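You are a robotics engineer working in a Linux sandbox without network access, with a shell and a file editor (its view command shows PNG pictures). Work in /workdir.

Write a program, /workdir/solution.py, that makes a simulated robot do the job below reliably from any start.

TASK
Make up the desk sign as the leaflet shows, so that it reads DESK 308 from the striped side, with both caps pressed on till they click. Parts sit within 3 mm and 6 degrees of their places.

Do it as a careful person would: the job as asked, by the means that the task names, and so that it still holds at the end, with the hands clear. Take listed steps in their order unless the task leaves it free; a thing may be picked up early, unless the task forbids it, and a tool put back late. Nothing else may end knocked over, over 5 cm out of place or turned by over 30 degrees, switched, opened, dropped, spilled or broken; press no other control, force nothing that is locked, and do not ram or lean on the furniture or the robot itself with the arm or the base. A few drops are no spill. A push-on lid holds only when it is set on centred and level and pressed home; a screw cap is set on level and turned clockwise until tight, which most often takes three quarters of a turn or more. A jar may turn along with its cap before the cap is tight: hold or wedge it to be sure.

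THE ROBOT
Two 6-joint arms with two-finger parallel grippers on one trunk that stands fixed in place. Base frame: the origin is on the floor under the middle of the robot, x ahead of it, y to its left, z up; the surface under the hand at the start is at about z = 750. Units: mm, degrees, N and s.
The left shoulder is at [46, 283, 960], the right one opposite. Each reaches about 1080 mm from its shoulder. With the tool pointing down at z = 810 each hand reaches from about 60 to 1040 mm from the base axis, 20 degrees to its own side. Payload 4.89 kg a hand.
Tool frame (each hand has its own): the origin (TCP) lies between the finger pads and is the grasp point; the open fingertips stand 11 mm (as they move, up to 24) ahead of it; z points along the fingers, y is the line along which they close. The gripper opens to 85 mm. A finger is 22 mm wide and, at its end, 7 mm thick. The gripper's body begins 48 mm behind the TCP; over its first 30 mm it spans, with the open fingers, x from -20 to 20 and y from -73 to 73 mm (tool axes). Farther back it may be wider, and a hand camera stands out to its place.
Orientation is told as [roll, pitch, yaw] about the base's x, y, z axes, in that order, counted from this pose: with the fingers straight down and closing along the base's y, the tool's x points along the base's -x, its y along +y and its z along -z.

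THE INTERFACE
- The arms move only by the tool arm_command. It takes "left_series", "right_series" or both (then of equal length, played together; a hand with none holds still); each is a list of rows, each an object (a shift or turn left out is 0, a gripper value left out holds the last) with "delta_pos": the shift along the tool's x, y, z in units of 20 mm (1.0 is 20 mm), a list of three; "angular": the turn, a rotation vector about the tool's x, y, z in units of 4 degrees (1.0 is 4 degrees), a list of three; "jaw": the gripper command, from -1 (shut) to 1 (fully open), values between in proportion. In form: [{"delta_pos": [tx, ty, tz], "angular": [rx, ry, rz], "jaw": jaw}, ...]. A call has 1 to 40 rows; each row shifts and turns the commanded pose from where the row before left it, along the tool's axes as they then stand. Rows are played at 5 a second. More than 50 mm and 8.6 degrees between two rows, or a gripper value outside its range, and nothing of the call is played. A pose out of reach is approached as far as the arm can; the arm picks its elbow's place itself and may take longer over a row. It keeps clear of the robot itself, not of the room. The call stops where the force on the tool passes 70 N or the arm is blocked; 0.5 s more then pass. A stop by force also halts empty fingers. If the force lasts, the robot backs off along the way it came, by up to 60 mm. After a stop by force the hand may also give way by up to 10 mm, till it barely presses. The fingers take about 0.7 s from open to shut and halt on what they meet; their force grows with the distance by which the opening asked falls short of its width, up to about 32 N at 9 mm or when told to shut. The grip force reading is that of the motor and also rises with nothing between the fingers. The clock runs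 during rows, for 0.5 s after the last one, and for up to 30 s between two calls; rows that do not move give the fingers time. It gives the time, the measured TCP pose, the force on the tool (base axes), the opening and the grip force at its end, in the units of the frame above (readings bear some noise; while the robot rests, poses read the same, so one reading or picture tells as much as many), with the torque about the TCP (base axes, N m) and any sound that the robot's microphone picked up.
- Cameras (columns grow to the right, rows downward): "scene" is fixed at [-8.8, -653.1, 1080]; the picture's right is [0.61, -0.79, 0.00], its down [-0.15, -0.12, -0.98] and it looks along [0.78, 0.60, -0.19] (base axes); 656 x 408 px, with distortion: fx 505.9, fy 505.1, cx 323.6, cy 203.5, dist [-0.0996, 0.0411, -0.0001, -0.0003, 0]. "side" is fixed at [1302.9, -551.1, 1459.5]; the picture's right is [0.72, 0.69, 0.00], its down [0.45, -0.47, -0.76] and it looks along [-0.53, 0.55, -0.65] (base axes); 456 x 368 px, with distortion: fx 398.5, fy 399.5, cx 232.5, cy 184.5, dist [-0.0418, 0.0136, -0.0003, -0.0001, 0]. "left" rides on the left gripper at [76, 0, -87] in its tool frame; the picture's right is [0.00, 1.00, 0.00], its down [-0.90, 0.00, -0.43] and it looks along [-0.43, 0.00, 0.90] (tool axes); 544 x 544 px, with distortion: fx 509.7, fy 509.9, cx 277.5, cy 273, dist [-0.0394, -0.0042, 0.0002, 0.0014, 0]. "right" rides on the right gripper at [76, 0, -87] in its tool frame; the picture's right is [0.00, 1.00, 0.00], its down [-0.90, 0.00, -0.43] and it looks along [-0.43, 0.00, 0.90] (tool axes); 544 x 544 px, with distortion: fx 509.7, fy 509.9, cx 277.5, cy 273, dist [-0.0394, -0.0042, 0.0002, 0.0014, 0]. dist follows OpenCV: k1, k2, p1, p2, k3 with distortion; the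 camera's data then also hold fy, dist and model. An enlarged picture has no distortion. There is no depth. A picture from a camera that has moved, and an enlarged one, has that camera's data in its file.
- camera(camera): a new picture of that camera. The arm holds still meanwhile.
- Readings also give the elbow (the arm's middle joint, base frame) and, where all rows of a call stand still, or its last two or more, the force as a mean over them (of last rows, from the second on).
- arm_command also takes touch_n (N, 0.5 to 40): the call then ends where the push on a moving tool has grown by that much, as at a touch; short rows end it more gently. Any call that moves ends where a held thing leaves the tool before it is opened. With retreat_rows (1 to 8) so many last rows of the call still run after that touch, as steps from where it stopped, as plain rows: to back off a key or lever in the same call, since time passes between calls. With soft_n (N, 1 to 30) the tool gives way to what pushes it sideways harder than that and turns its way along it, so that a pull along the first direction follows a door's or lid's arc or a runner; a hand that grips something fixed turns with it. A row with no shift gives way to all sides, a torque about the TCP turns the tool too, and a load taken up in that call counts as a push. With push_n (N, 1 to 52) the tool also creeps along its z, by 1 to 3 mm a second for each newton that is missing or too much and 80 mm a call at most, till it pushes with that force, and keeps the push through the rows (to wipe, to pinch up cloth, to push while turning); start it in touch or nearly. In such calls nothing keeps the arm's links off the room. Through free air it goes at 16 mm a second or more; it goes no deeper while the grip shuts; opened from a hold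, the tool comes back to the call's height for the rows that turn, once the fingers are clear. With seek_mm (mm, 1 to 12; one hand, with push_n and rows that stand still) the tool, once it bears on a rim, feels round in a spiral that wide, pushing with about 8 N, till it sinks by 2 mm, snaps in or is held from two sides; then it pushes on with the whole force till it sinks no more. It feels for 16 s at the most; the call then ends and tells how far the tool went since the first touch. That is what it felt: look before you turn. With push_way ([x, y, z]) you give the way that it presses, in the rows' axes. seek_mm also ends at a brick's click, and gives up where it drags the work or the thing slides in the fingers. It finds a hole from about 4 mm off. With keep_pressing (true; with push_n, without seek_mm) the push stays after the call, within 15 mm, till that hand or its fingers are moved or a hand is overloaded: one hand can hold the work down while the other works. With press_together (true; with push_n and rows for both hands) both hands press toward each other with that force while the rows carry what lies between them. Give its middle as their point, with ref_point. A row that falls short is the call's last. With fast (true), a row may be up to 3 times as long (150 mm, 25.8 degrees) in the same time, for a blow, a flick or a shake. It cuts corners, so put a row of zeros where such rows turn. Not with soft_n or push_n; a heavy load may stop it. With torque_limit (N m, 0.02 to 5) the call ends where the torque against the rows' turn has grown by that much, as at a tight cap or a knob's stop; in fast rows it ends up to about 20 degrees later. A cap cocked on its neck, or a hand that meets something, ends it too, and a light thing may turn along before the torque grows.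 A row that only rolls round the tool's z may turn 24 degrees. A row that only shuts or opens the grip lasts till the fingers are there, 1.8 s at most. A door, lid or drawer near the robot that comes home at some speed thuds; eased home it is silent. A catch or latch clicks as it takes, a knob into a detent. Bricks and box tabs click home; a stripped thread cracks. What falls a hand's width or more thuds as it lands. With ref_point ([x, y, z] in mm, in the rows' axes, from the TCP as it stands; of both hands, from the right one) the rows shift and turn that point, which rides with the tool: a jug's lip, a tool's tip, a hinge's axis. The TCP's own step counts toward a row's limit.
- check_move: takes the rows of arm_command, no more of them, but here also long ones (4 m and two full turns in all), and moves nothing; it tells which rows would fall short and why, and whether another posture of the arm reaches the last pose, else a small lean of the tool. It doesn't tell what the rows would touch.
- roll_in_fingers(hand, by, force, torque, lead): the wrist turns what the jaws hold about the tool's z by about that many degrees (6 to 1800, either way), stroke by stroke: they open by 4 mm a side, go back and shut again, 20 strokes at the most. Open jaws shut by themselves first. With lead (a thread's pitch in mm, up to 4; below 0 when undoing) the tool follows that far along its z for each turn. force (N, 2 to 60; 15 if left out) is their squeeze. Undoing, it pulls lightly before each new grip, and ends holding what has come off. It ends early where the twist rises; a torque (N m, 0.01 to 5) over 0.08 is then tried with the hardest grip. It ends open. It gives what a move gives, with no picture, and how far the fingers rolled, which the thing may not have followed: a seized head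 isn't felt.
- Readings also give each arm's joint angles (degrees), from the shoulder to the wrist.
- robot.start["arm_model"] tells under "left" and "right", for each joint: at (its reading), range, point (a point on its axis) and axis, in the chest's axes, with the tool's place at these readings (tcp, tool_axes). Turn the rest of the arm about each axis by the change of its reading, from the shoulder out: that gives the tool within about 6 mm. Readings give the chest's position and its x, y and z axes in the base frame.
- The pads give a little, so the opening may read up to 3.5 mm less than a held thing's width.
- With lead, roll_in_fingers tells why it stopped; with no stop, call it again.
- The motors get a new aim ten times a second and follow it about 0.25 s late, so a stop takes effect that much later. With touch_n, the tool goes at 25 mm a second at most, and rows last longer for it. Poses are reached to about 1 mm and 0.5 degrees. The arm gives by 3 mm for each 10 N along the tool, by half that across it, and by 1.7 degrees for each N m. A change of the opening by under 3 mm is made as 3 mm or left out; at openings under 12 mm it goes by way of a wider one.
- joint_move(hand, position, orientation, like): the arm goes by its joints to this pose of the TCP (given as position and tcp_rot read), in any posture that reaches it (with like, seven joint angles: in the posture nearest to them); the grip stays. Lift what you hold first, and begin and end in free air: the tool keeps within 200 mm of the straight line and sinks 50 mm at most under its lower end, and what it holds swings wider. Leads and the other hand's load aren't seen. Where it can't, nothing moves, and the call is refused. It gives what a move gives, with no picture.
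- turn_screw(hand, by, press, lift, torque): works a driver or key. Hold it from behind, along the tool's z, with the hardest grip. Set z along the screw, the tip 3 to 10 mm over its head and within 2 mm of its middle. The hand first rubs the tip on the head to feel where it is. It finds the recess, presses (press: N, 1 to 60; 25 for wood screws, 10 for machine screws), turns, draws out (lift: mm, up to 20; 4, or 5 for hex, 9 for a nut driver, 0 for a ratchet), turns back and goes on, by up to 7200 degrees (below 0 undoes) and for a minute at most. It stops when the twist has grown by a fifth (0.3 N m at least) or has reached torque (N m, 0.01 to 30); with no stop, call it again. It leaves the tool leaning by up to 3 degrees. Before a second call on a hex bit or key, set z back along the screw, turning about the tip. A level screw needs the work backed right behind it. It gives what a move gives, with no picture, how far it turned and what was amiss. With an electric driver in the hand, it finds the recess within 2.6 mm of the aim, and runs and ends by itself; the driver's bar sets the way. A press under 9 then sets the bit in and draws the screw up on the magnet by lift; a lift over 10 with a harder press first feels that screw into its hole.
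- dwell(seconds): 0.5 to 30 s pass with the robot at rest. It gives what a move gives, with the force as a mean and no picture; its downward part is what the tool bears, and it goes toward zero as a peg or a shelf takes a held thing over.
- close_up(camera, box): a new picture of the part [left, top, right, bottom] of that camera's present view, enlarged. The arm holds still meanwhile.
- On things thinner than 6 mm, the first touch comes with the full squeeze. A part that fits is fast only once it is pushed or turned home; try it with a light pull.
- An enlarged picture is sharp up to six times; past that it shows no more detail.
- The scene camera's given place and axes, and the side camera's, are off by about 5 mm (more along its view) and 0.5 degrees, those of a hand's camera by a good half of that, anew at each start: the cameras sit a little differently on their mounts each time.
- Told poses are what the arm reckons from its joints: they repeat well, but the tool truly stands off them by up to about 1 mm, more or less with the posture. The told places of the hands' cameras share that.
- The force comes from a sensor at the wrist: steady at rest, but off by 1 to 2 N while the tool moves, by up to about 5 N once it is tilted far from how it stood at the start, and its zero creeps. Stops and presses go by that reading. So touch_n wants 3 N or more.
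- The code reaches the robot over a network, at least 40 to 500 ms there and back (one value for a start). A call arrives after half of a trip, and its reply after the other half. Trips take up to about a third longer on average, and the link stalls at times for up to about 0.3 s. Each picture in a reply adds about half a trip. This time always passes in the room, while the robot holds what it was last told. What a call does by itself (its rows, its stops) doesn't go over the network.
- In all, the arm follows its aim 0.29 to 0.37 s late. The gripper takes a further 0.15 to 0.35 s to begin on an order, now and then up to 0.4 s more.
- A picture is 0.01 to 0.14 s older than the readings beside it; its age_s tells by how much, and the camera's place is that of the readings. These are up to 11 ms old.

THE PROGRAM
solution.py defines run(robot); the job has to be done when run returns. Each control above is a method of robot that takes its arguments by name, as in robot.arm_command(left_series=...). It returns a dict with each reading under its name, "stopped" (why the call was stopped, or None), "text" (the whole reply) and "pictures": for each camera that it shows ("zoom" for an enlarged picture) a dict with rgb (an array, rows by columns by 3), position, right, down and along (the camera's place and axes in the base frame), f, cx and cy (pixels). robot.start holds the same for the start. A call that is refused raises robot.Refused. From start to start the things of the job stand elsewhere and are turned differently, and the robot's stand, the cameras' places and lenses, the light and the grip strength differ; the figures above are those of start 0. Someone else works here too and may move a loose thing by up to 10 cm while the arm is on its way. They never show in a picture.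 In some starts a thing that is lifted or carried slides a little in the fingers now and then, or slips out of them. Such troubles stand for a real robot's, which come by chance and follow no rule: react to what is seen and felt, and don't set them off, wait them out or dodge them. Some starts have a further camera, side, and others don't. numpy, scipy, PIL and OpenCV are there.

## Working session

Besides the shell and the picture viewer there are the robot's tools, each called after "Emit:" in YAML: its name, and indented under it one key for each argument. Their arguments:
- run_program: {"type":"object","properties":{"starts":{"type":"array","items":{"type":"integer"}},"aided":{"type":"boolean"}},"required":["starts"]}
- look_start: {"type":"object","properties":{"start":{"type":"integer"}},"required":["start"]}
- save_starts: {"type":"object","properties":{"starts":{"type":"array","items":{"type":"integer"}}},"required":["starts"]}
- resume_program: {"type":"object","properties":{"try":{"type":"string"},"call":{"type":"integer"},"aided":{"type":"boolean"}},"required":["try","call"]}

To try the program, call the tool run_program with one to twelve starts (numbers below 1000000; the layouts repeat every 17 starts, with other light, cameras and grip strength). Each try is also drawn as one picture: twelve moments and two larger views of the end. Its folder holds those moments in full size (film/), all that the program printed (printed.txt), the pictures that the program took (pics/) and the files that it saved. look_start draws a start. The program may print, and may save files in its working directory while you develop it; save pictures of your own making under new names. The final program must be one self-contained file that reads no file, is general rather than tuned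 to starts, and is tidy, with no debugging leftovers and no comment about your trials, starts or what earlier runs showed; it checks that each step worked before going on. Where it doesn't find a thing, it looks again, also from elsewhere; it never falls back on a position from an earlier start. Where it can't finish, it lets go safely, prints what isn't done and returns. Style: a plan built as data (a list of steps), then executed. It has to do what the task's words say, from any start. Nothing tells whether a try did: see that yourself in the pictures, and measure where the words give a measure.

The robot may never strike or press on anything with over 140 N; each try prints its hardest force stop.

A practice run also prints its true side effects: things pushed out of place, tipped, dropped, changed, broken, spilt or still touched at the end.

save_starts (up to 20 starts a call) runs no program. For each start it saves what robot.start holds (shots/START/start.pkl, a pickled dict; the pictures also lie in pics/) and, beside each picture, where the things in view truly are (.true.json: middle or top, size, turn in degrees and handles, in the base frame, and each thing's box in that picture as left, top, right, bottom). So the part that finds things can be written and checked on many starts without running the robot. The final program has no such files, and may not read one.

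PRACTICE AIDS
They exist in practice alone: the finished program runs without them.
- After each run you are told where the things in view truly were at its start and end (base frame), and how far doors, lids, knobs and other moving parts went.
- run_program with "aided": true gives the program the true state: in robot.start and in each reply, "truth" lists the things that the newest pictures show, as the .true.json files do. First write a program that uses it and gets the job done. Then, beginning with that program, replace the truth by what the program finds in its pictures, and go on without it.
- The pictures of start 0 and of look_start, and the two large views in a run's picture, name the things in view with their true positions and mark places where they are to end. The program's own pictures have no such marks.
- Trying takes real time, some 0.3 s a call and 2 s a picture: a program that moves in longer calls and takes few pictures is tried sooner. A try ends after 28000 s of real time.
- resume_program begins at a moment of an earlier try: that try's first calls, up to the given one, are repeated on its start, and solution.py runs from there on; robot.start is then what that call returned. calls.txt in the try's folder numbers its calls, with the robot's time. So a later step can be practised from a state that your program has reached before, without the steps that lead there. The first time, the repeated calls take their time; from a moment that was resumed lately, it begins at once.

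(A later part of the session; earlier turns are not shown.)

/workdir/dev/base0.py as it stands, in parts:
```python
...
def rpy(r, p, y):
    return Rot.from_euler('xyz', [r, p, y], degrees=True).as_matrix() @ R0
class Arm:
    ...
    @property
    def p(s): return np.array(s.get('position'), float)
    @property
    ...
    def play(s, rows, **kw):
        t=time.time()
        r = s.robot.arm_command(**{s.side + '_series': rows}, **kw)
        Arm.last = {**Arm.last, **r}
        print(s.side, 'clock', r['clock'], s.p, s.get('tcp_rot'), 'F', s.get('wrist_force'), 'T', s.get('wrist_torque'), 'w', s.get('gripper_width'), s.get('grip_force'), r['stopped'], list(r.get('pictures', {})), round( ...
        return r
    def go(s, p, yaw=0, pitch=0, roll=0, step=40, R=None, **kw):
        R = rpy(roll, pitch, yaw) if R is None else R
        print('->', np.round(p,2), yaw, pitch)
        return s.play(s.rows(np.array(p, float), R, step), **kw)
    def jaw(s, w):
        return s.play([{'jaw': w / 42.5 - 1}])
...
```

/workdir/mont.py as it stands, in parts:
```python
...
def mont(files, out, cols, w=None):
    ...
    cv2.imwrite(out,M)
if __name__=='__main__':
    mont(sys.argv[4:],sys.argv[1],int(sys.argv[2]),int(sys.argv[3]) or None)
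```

View /workdir/pics/m1.png

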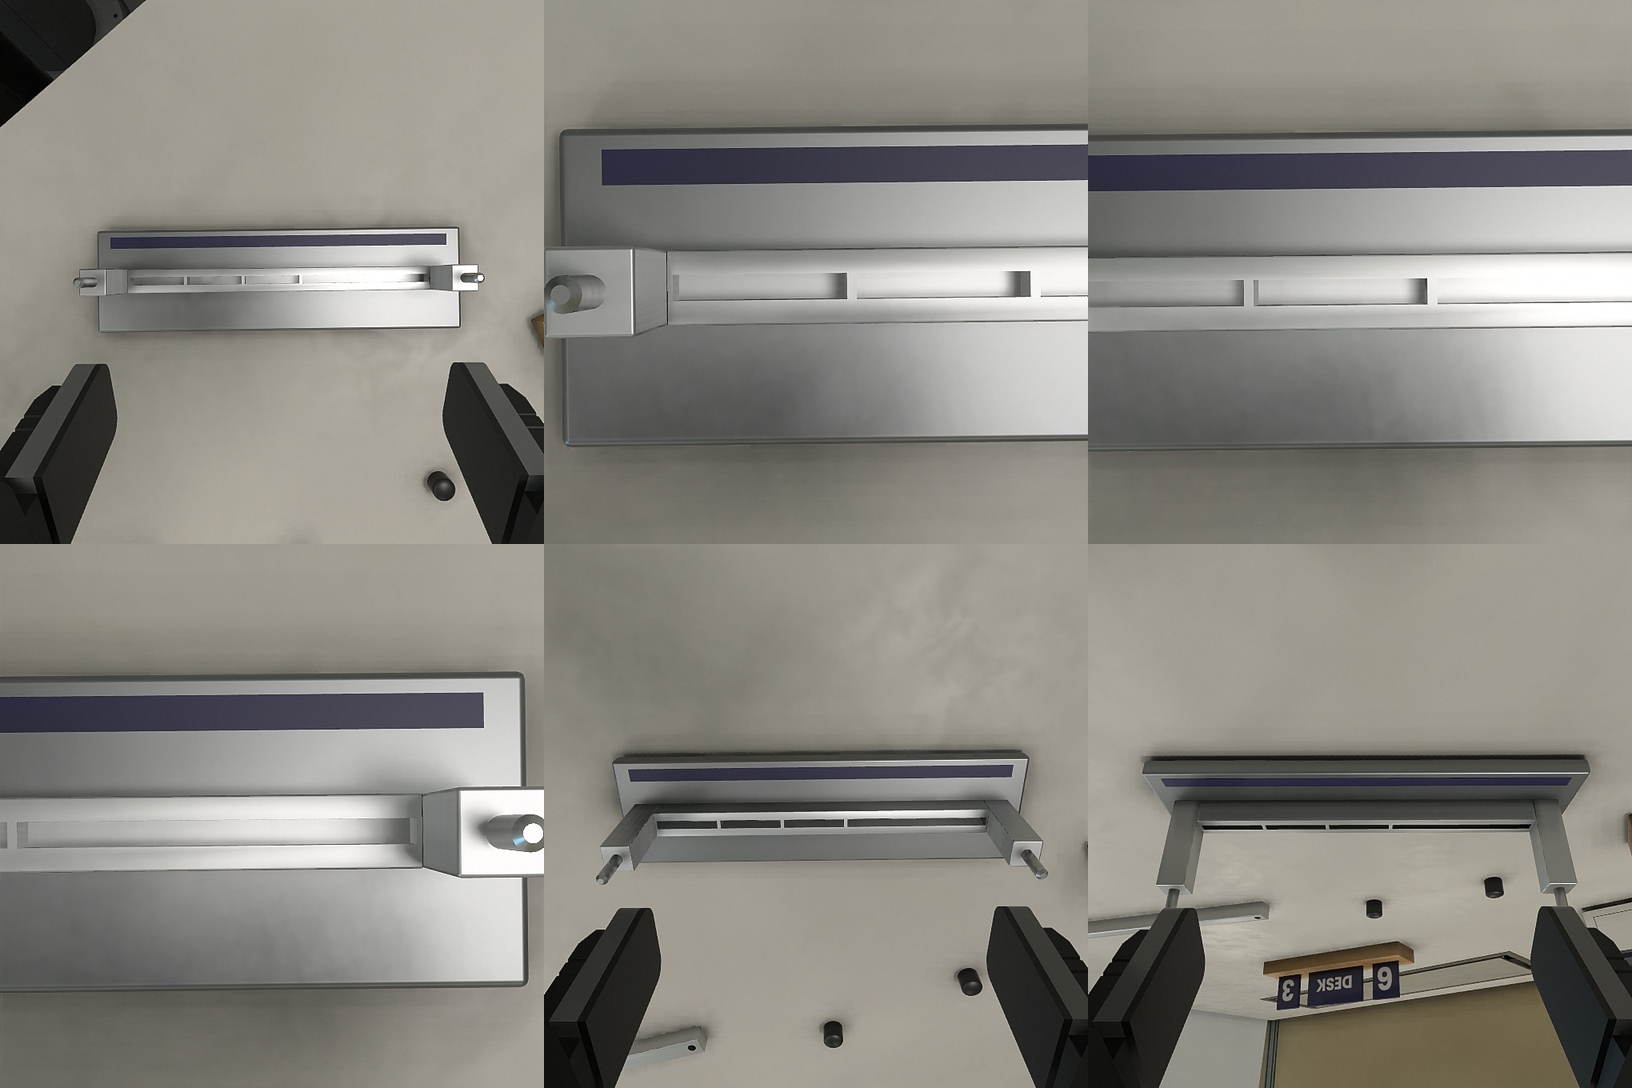

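View /workdir/pics/m2.png

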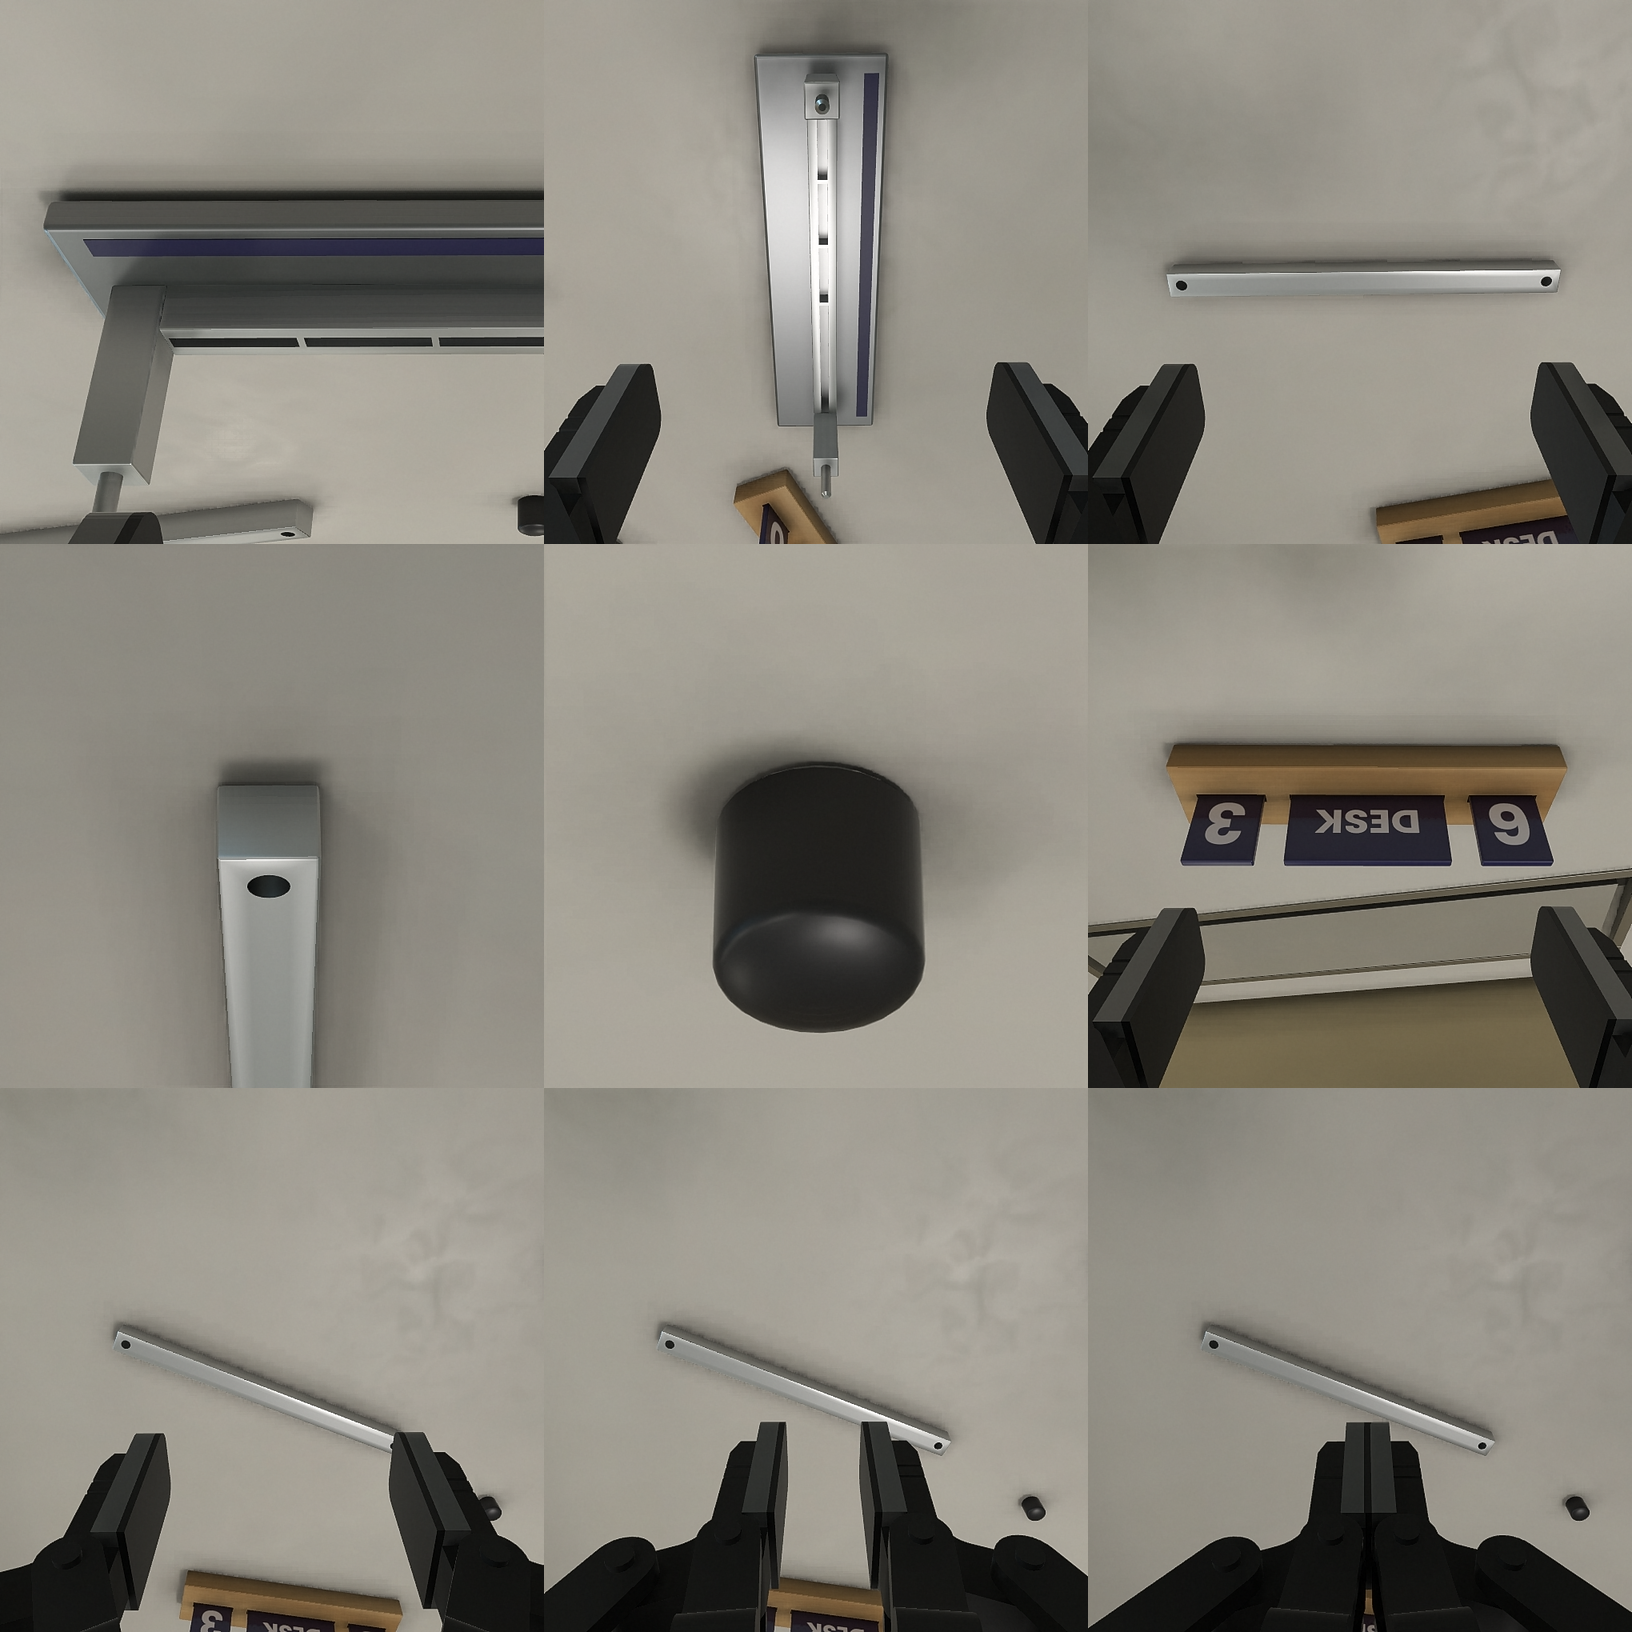

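```bash
cd /workdir; cat > dev/meas.py <<'EOF'
import numpy as np, cv2, json
from scipy.spatial.transform import Rotation as Rot
from scipy.optimize import least_squares
from scipy.ndimage import map_coordinates
class V:
    def __init__(s, path):
        j=json.load(open(path+'.json')); s.bgr=cv2.imread(path+'.png'); s.im=s.bgr.astype(np.float32)
        R=np.array([j['right'],j['down'],j['along']]).T; u,_,vt=np.linalg.svd(R); s.R=u@vt
        s.p=np.array(j['position']); s.f=j['f']; s.c=np.array([j['cx'],j['cy']]); s.name=path[-8:-5]
    def proj(s,X,m,off=0):
        Y=(X-s.p)@s.R; Y=(Y-m[:3])@Rot.from_rotvec(m[3:6],degrees=True).as_matrix()
        return Y[:,:2]/Y[:,2:]*s.f+s.c+off
def hidden(X,c,boxes):
    h=np.zeros(len(X),bool); d=c-X
    for lo,hi in boxes:
        lo=np.array(lo)+.05; hi=np.array(hi)-.05
        with np.errstate(all='ignore'):
            a=(lo-X)/d; b=(hi-X)/d
        t0=np.minimum(a,b).max(1); t1=np.maximum(a,b).min(1)
        h|=(t0<t1)&(t1>0)&(t0<1)
    return h
def search(v,uv,n,rng):
    s=np.arange(-rng-1,rng+1.01,.25); t=np.stack([-n[:,1],n[:,0]],1); acc=0
    for k in (-2,-1,0,1,2):
        P=(uv[:,None]+s[None,:,None]*n[:,None]+k*t[:,None]).astype(np.float32)
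        acc=acc+cv2.remap(v.im,P[...,0],P[...,1],cv2.INTER_CUBIC,borderMode=cv2.BORDER_REPLICATE)/5
    from scipy.ndimage import gaussian_filter1d
    g=np.linalg.norm(gaussian_filter1d(acc,3,axis=1,order=1),axis=2)*4
    i=g[:,4:-4].argmax(1)+4; r=np.arange(len(i)); a,b,c=g[r,i-1],g[r,i],g[r,i+1]
    ok=(b>a)&(b>=c)&(b>6)
    return s[i]+.25*(a-c)/(2*(a-2*b+c)-1e-9),ok
def boxedges(lo,hi,name,bottom=False):
    E=[]
    for z in ([lo[2],hi[2]] if bottom else [hi[2]]):
        for y in (lo[1],hi[1]): E.append(((lo[0],y,z),(hi[0],y,z),name))
        for x in (lo[0],hi[0]): E.append(((x,lo[1],z),(x,hi[1],z),name))
    for x in (lo[0],hi[0]):
        for y in (lo[1],hi[1]): E.append(((x,y,lo[2]),(x,y,hi[2]),name))
    return E
def bundle(views,model,P0,pose0,m0,fixm=False,rngs=(12,8,5,3,2,2),pv=0.15,out='pics/m1.png',fix=()):
    keys=list(P0); nv=len(views)
    x=np.r_[[P0[k] for k in keys],pose0,m0,0,0,np.zeros(3*nv)]; x0=x.copy(); nk=len(keys)
    E0,_=model(P0); ns=[max(2,min(25,int(np.linalg.norm(np.subtract(a,b))/2))) for a,b,_ in E0]
    def pts(x):
        E,B=model(dict(zip(keys,x)))
        X=np.vstack([np.array(a)+np.subtract(b,a)*np.linspace(0,1,n+2)[1:-1,None] for (a,b,_),n in zip(E,ns)])
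        T=np.vstack([np.tile(np.subtract(b,a)/np.linalg.norm(np.subtract(b,a)),(n,1)) for (a,b,_),n in zip(E,ns)])
        q=x[nk:nk+6]; R=Rot.from_euler('zyx',q[3:],degrees=True).as_matrix()
        return X,T,B,R,q[:3],x[nk+6:nk+12],x[nk+12:nk+14],x[nk+14:].reshape(-1,3)
    for it,rng in enumerate(rngs):
        X,T,B,R,p,m,off,dv=pts(x); obs=[]
        for v,d in zip(views,dv):
            W=X@R.T+p+d; uv=v.proj(W,m,off); t=v.proj(W+T@R.T*.1,m,off)-uv; t/=np.linalg.norm(t,axis=1)[:,None]; n=np.stack([-t[:,1],t[:,0]],1)
            Y=(W-v.p)@v.R; Y=Y[:,:2]/Y[:,2:]
            vis=~hidden(X,(v.p-p)@R,B)&(uv>4).all(1)&(uv<np.array(v.im.shape[1::-1])-5).all(1)&~((Y[:,1]>.16)&(abs(Y[:,0])>.3))
            i=np.where(vis)[0]; s,ok=search(v,uv[i],n[i],rng); i=i[ok]
            obs.append((i,uv[i]+s[ok,None]*n[i],n[i]))
        sig=np.r_[[.001 if it<2 or k in fix else 5 for k in keys],50,50,.001 if not fixm else 2,10,.1,.1,np.array([3,3,3,.3,.3,.3])*(1e-4 if fixm else 1),1,1,np.full(3*nv,pv)]
        def res(x):
            X,T,B,R,p,m,off,dv=pts(x); W=X@R.T+p
            r=np.concatenate([((v.proj(W[i]+d,m,off)-q)*n).sum(1) for v,d,(i,q,n) in zip(views,dv,obs)])
            c=rng/6; return np.r_[np.sign(r)*c*np.sqrt(np.log1p((r/c)**2))/.5,(x-x0)/sig]
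        x=least_squares(res,x,x_scale=np.minimum(sig,1),max_nfev=15).x
    X,T,B,R,p,m,off,dv=pts(x); ims=[]
    for v,d,(i,q,n) in zip(views,dv,obs):
        uv=v.proj(X[i]@R.T+p+d,m,off); r=((uv-q)*n).sum(1); print(v.name,len(i),'mad',np.median(abs(r)).round(2),d.round(2))
        im=v.bgr.copy()
        for a,e in zip(uv,r): cv2.circle(im,tuple(int(round(c*16)) for c in a),12,(0,255,0) if abs(e)<.6 else (0,0,255),-1,cv2.LINE_AA,4)
        ims.append(im)
    print({k:round(float(a),2) for k,a in zip(keys,x)}); print('pose',x[nk:nk+6].round(2),'mount',m.round(3).tolist(),'off',off.round(2))
    import sys; sys.path.insert(0,'/workdir'); from mont import mont; mont(ims,out,4,400)
    return x
if __name__=='__main__':
    def stand(P):
        g=type('o',(),P); E=[]; B=[((-128,-36,0),(128,36,g.hb))]
        for y in (g.s0,g.s1): E.append(((-g.sx,y,g.hs),(g.sx,y,g.hs),'stripe'))
        for x in (-g.sx,g.sx):
            for k in range(3): E.append(((x,g.s0,g.hs),(x,g.s1,g.hs),'stripe'))
        for s in (-1,1):
            lo=(min(s*g.p0,s*g.p1),-g.py,g.hb); hi=(max(s*g.p0,s*g.p1),g.py,g.hp); B.append((lo,hi)); E+=boxedges(lo,hi,'post')
            B.append(((s*110-3,-3,g.hp),(s*110+3,3,90)))
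            E.append(((-g.p0,s*g.ry,g.hr),(g.p0,s*g.ry,g.hr),'rail'))
        B.append(((-g.p0,-g.ry,g.hb),(g.p0,g.ry,g.hr)))
        for a,b in ((g.a0,g.a1),(g.b0,g.b1),(g.c0,g.c1),(g.d0,g.d1)):
            E+=boxedges((a,-g.wy,0),(b,g.wy,g.hr),'slot')[:4]
        return E,B
    P=dict(hb=12,hs=12.2,s0=-32,s1=-24,sx=118,p0=102,p1=118,py=7.5,hp=68,ry=7.5,hr=24,wy=2.8,a0=-100.5,a1=-15.8,b0=-13.8,b1=23,c0=25,c1=61.7,d0=63.7,d1=100.5)
    views=[V(f'runs/003_start0/pics/{i:03d}_zoom') for i in (3,5,7,9,11,14,16,18,19,20,23,25)]
    bundle(views,stand,P,[661,10,750,-131,0,0],np.zeros(6),rngs=(14,10,8,5,3,2,2),fix=('hb','hs'))
EOF
time python3 dev/meas.py
```

```text
003 426 mad 0.28 [ 0.21 -0.26  0.04]
005 108 mad 0.3 [-2.28  1.7   0.17]
007 204 mad 0.36 [ 1.21 -1.2  -0.02]
009 81 mad 0.12 [-1.21  1.12  0.05]
011 72 mad 0.14 [-1.83  1.6   0.03]
014 175 mad 0.19 [ 1.17 -1.06 -0.07]
016 486 mad 0.27 [ 0.62 -0.21  0.16]
018 469 mad 0.23 [0.17 0.01 0.15]
019 262 mad 0.26 [ 0.73 -0.52  1.15]
020 230 mad 0.31 [ 0.62 -0.41  1.41]
023 442 mad 0.3 [ 0.34 -0.24 -0.2 ]
025 461 mad 0.29 [ 0.25 -0.53 -0.  ]
{'hb': 12.0, 'hs': 12.2, 's0': -30.99, 's1': -22.93, 'sx': 118.17, 'p0': 102.12, 'p1': 117.79, 'py': 7.79, 'hp': 68.24, 'ry': 7.58, 'hr': 27.37, 'wy': 2.85, 'a0': -100.71, 'a1': -15.85, 'b0': -13.87, 'b1': 25.09, 'c0': 25.09, 'c1': 63.87, 'd0': 63.87, 'd1': 101.49}
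pose [ 6.6024e+02  1.1090e+01  7.5000e+02 -1.3122e+02 -3.0000e-02  2.5000e-01] mount [0.093, -0.492, -6.848, 0.107, -0.046, 0.792] off [-0.58  4.  ]
real	0m10.117s
user	0m18.662s
sys	0m0.188s
```

View /workdir/pics/m1.png

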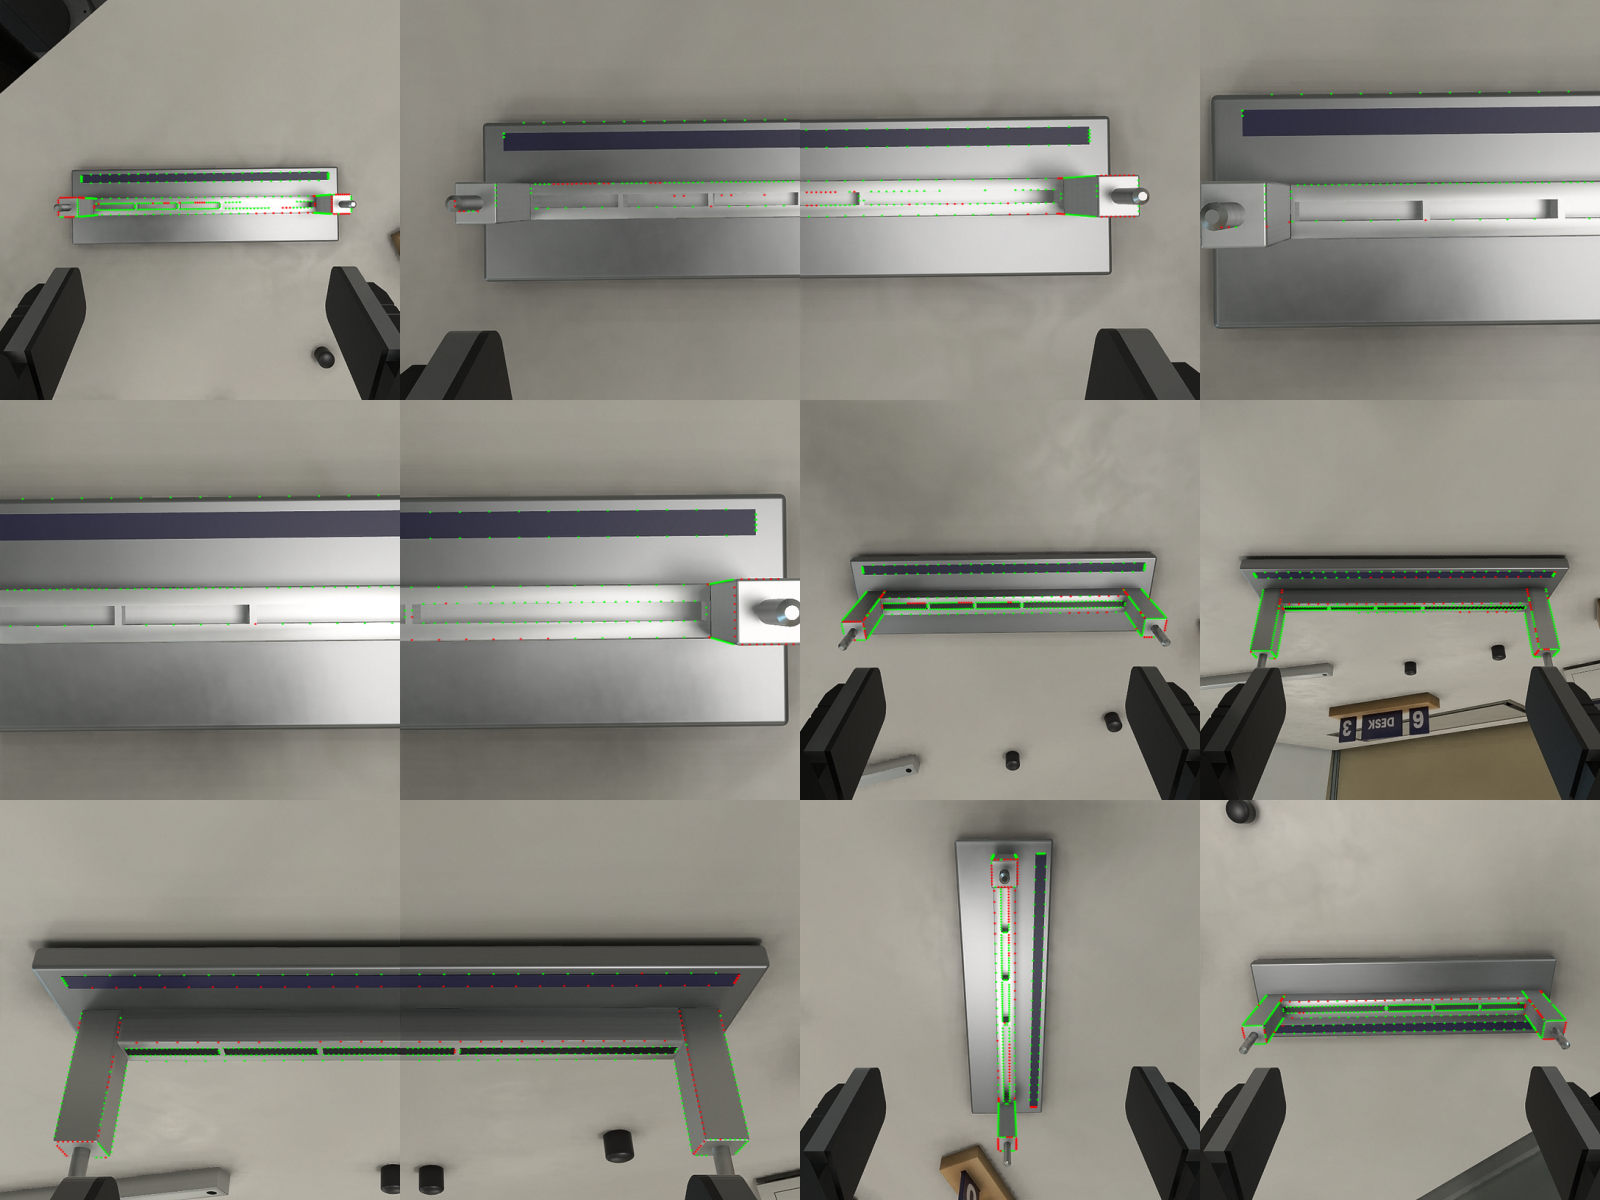

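```bash
cd /workdir; cat > dev/m2.py <<'EOF'
from meas import *
def stand(P):
    g=type('o',(),P); E=[]; B=[((-128,-36,0),(128,36,g.hb))]
    for y in (g.s0,g.s1): E.append(((-g.sx,y,g.hs),(g.sx,y,g.hs),'stripe'))
    for x in (-g.sx,g.sx):
        for k in range(3): E.append(((x,g.s0,g.hs),(x,g.s1,g.hs),'stripe'))
    for s in (-1,1):
        lo=(min(s*g.p0,s*g.p1),-g.py,g.hb); hi=(max(s*g.p0,s*g.p1),g.py,g.hp); B.append((lo,hi)); E+=boxedges(lo,hi,'post')
        B.append(((s*110-3,-3,g.hp),(s*110+3,3,90)))
        E.append(((-g.p0,s*g.ry,g.hr),(g.p0,s*g.ry,g.hr),'rail'))
    B.append(((-g.p0,-g.ry,g.hb),(g.p0,g.ry,g.hr)))
    for a,b in ((g.a0,g.a1),(g.b0,g.b1),(g.c0,g.c1),(g.d0,g.d1)):
        E+=boxedges((a,-g.wy,0),(b,g.wy,g.hr),'slot')[:4]
    return E,B
P=dict(hb=12,hs=12.2,s0=-31,s1=-23,sx=118,p0=102,p1=118,py=8,hp=68,ry=7.7,hr=27.5,wy=2.85,a0=-100.7,a1=-15.85,b0=-13.85,b1=23,c0=25,c1=61.8,d0=63.8,d1=100.7)
views=[V(f'runs/003_start0/pics/{i:03d}_zoom') for i in (3,16,18,23,25)]
x=bundle(views,stand,P,[661,10,750,-131,0,0],np.zeros(6),rngs=(8,6,5,3,2,2),fix=('hb','hs'),pv=.05); nk=len(P)
views=[V(f'runs/003_start0/pics/{i:03d}_zoom') for i in (3,5,7,9,11,14,16,18,19,20,23,25)]
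x=bundle(views,stand,P,x[nk:nk+6],x[nk+6:nk+12],rngs=(6,5,4,3,2,2),fix=('hb','hs'),pv=.05)
EOF
time python3 dev/m2.py
```

```text
003 415 mad 0.21 [-0.03  0.06  0.01]
016 484 mad 0.11 [0.09 0.02 0.01]
018 480 mad 0.12 [-0.05 -0.05 -0.02]
023 436 mad 0.32 [ 0.02 -0.04 -0.01]
025 460 mad 0.11 [-0.04  0.01  0.04]
{'hb': 12.0, 'hs': 12.2, 's0': -31.15, 's1': -23.04, 'sx': 118.36, 'p0': 102.35, 'p1': 118.14, 'py': 7.69, 'hp': 67.89, 'ry': 7.65, 'hr': 27.13, 'wy': 2.73, 'a0': -100.78, 'a1': -13.8, 'b0': -13.8, 'b1': 25.08, 'c0': 25.08, 'c1': 61.87, 'd0': 64.0, 'd1': 100.74}
pose [ 6.6065e+02  1.0490e+01  7.5000e+02 -1.3056e+02  1.0000e-02 -3.0000e-02] mount [-0.54, -3.46, -6.935, 0.097, 0.039, 0.191] off [-0.61 -0.57]
003 427 mad 0.18 [-0.05  0.06  0.01]
005 238 mad 0.22 [-0.05  0.02  0.01]
007 211 mad 0.3 [-0.01  0.04  0.02]
009 186 mad 0.16 [ 0.04  0.   -0.01]
011 131 mad 0.08 [-0.01  0.04 -0.  ]
014 177 mad 0.18 [-0.02 -0.03 -0.02]
016 486 mad 0.16 [ 0.12 -0.    0.01]
018 480 mad 0.16 [-0.04 -0.03  0.  ]
019 268 mad 0.14 [-0.01 -0.02  0.02]
020 235 mad 0.16 [-0.   -0.04  0.03]
023 447 mad 0.3 [ 0.02 -0.03 -0.02]
025 459 mad 0.18 [-0.01 -0.01  0.03]
{'hb': 12.0, 'hs': 12.2, 's0': -31.07, 's1': -23.0, 'sx': 118.07, 'p0': 102.11, 'p1': 117.71, 'py': 7.82, 'hp': 67.85, 'ry': 7.62, 'hr': 27.11, 'wy': 2.79, 'a0': -100.56, 'a1': -15.89, 'b0': -13.82, 'b1': 22.91, 'c0': 24.99, 'c1': 61.71, 'd0': 63.79, 'd1': 100.48}
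pose [ 6.6066e+02  1.0490e+01  7.5000e+02 -1.3061e+02 -8.0000e-02 -7.0000e-02] mount [-0.544, -3.251, -6.155, 0.076, 0.05, 0.236] off [-0.51 -0.05]
real	0m14.299s
user	0m26.931s
sys	0m0.128s
```

```bash
cd /workdir; cat dev/base0.py > solution.py; cat >> solution.py <<'EOF'
def run(robot):
    L, Rr = Arm(robot,'left'), Arm(robot,'right')
    r = L.go([600,400,1050])
    S = np.array([660.66,10.49,750.]); a=np.radians(-130.6); u=np.array([np.cos(a),np.sin(a),0]); w=np.array([-u[1],u[0],0]); Z=np.array([0,0,1.])
    print('converge')
    for k in range(6): Rr.go(S+Z*150, 49.4)
    r=robot.dwell(seconds=2); print(r['right_position'], r['right_tcp_rot'], r['right_wrist_force'])
    print('small steps')
    for ax in range(3):
        for d in (.2,.2,.2,.2,-.2,-.2,-.2,-.2,-.2,-.2):
            v=[0,0,0]; v[ax]=d/20
            r=robot.arm_command(right_series=[{'delta_pos':v}]); Arm.last=r
            print(ax,d,(rpy(0,0,49.4).T@(Rr.p-S-Z*150)).round(2), r['right_tcp_rot'])
    Rr.jaw(0)
    for name,q,h in (('desk',w*70,0),('base',w*24,10),('rail',w*0,25),('pin',u*110,90)):
        print(name)
        Rr.go(S+q+Z*130,49.4); Rr.go(S+q+Z*(h+24+5),49.4)
        for k in range(8):
            r=Rr.play([{'delta_pos':[0,0,1/20]},{},{}])
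            if abs(r['right_wrist_force'][2])>8: break
        Rr.go(S+q+Z*130,49.4)
    Rr.go(S+w*70+Z*130,49.4); Rr.go(S+w*70+Z*34,49.4)
    r=Rr.go(S+w*70+Z*14,49.4,step=1,touch_n=4); print(r['text'])
    Rr.play([{},{},{}])
    Rr.go(S+w*70+Z*130,49.4)
EOF
```

```text
(no output)
```

Emit:
run_program:
  starts: [0]

```text
start 0: the program ran to its end; ended at 112 s after 86 calls; force stops 0; side effects: none; picture: runs/004_start0/film.png
truly, at the start (base frame, mm): sign stand middle [661.0, 10.0, 795.0], turned -131.0 degrees; word tile middle [944.0, -288.0, 784.0], turned -101.0 degrees; number three tile middle [929.0, -361.0, 784.0], turned -101.0 degrees; number zero tile middle [834.0, 150.0, 784.0], turned -106.0 degrees; number eight tile middle [865.0, 256.0, 784.0], turned -106.0 degrees; top rail middle [705.0, -308.0, 757.0], turned 66.0 degrees; post cap middle [847.0, 0.0, 758.0], turned -76.0 degrees; post cap middle [820.0, -116.0, 758.0], turned -11.0 degrees; number five tile middle [850.0, 203.0, 784.0], turned -106.0 degrees; slotted block middle [850.0, 203.0, 759.0], turned -106.0 degrees
truly, at the end (base frame, mm): sign stand middle [661.0, 10.0, 795.0], turned -131.0 degrees; word tile middle [944.0, -288.0, 784.0], turned -101.0 degrees; number three tile middle [929.0, -361.0, 784.0], turned -101.0 degrees; number zero tile middle [834.0, 150.0, 784.0], turned -106.0 degrees; number eight tile middle [865.0, 256.0, 784.0], turned -106.0 degrees; top rail middle [705.0, -308.0, 757.0], turned 66.0 degrees; post cap middle [847.0, 0.0, 758.0], turned -76.0 degrees; post cap middle [820.0, -116.0, 758.0], turned -11.0 degrees; number five tile middle [850.0, 203.0, 784.0], turned -106.0 degrees; slotted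 block middle [850.0, 203.0, 759.0], turned -106.0 degrees; number six tile middle [959.0, -214.0, 784.0], turned -101.0 degrees; slotted block middle [944.0, -288.0, 759.0], turned -101.0 degrees
3, 0.5] T [-0.03, 0.01, 0.03] w 0.0 24.2 None [] 0.7
right clock 97.8 [589.3 -72.9 864. ] [0.1, 0.1, 49.7] F [-0.2, -0.2, 0.5] T [0.02, -0.02, 0.03] w 0.0 24.3 None [] 0.8
right clock 99.2 [589.3 -72.9 863.8] [0.1, 0.1, 49.7] F [-0.5, 0.0, 2.3] T [-0.01, -0.05, 0.02] w 0.0 21.9 None [] 1.1
right clock 100.6 [589.3 -72.9 863.8] [0.1, 0.1, 49.7] F [-1.1, -0.5, 5.7] T [0.0, -0.03, 0.02] w 0.0 21.5 None [] 1.4
right clock 102.0 [589.3 -72.9 863.8] [0.0, 0.1, 49.7] F [-1.8, -0.5, 7.9] T [-0.06, -0.05, 0.03] w 0.0 21.8 None [] 1.3
-> [589.07 -73.03 880.  ] 49.4 0
right clock 103.1 [588.9 -73.  877. ] [0.1, 0.1, 49.2] F [-0.4, 0.7, -0.1] T [-0.1, -0.06, -0.01] w 0.0 24.1 None [] 0.9
-> [713.81 -35.06 880.  ] 49.4 0
right clock 104.7 [714.3 -34.6 881.2] [-0.4, 0.0, 49.7] F [-0.3, 0.6, 0.0] T [-0.11, -0.05, 0.0] w 0.0 23.7 None [] 1.0
-> [713.81 -35.06 784.  ] 49.4 0
right clock 106.1 [713.3 -34.7 783.5] [0.0, -0.2, 49.2] F [-0.3, 0.5, 0.4] T [-0.08, -0.02, 0.01] w 0.0 24.5 None [] 1.2
-> [713.81 -35.06 764.  ] 49.4 0
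right clock 109.2 [713.4 -34.6 774. ] [0.0, -0.3, 49.2] F [-0.3, 0.2, 1.1] T [-0.04, 0.0, 0.02] w 0.0 23.9 stopped in row 12 (right hand): the force on the tool changed by as much as was asked; the commanded pose now lies on the row's line, as far along as the tool got [] 1.8
clock: 109.2
left_position: [600.1, 399.7, 1050.4]
left_tcp_rot: [0.0, 0.0, 0.0]
left_wrist_force: [0.0, 0.6, -0.5]
left_wrist_torque: [-0.07, -0.02, -0.01]
left_gripper_width: 85.2
left_grip_force: 0.0
left_joint angles: [-12.2, 5.7, 0.0, 97.7, 103.4, 90.0, -12.2]
left_elbow: [103.2, 422.0, 1383.1]
right_position: [713.4, -34.6, 774.0]
right_tcp_rot: [0.0, -0.3, 49.2]
right_wrist_force: [-0.3, 0.2, 1.1]
right_wrist_torque: [-0.04, 0.0, 0.02]
right_gripper_width: 0.0
right_grip_force: 23.9
right_joint angles: [20.3, 49.3, 0.0, 75.1, 124.7, 89.9, -28.9]
right_elbow: [360.0, -301.9, 1237.1]
right joints allow a turn about the tool's z of: [200.0, -140.0]
chest position: [-0.1, -0.1, 960.2]
chest axes: [[1.0, 0.0, 0.0], [0.0, 1.0, 0.0], [0.0, 0.0, 1.0]]
stopped in row 12 (right hand): the force on the tool changed by as much as was asked; the commanded pose now lies on the row's line, as far along as the tool got
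right clock 110.7 [713.5 -34.6 774.1] [0.0, -0.3, 49.2] F [-0.4, 0.2, 0.6] T [-0.04, -0.03, 0.02] w 0.0 24.3 None [] 0.9
-> [713.81 -35.06 880.  ] 49.4 0
right clock 112.1 [714.3 -35.4 880.4] [0.1, 0.2, 49.7] F [-0.3, 0.5, -0.3] T [-0.06, -0.02, 0.0] w 0.0 24.4 None [] 1.1
```

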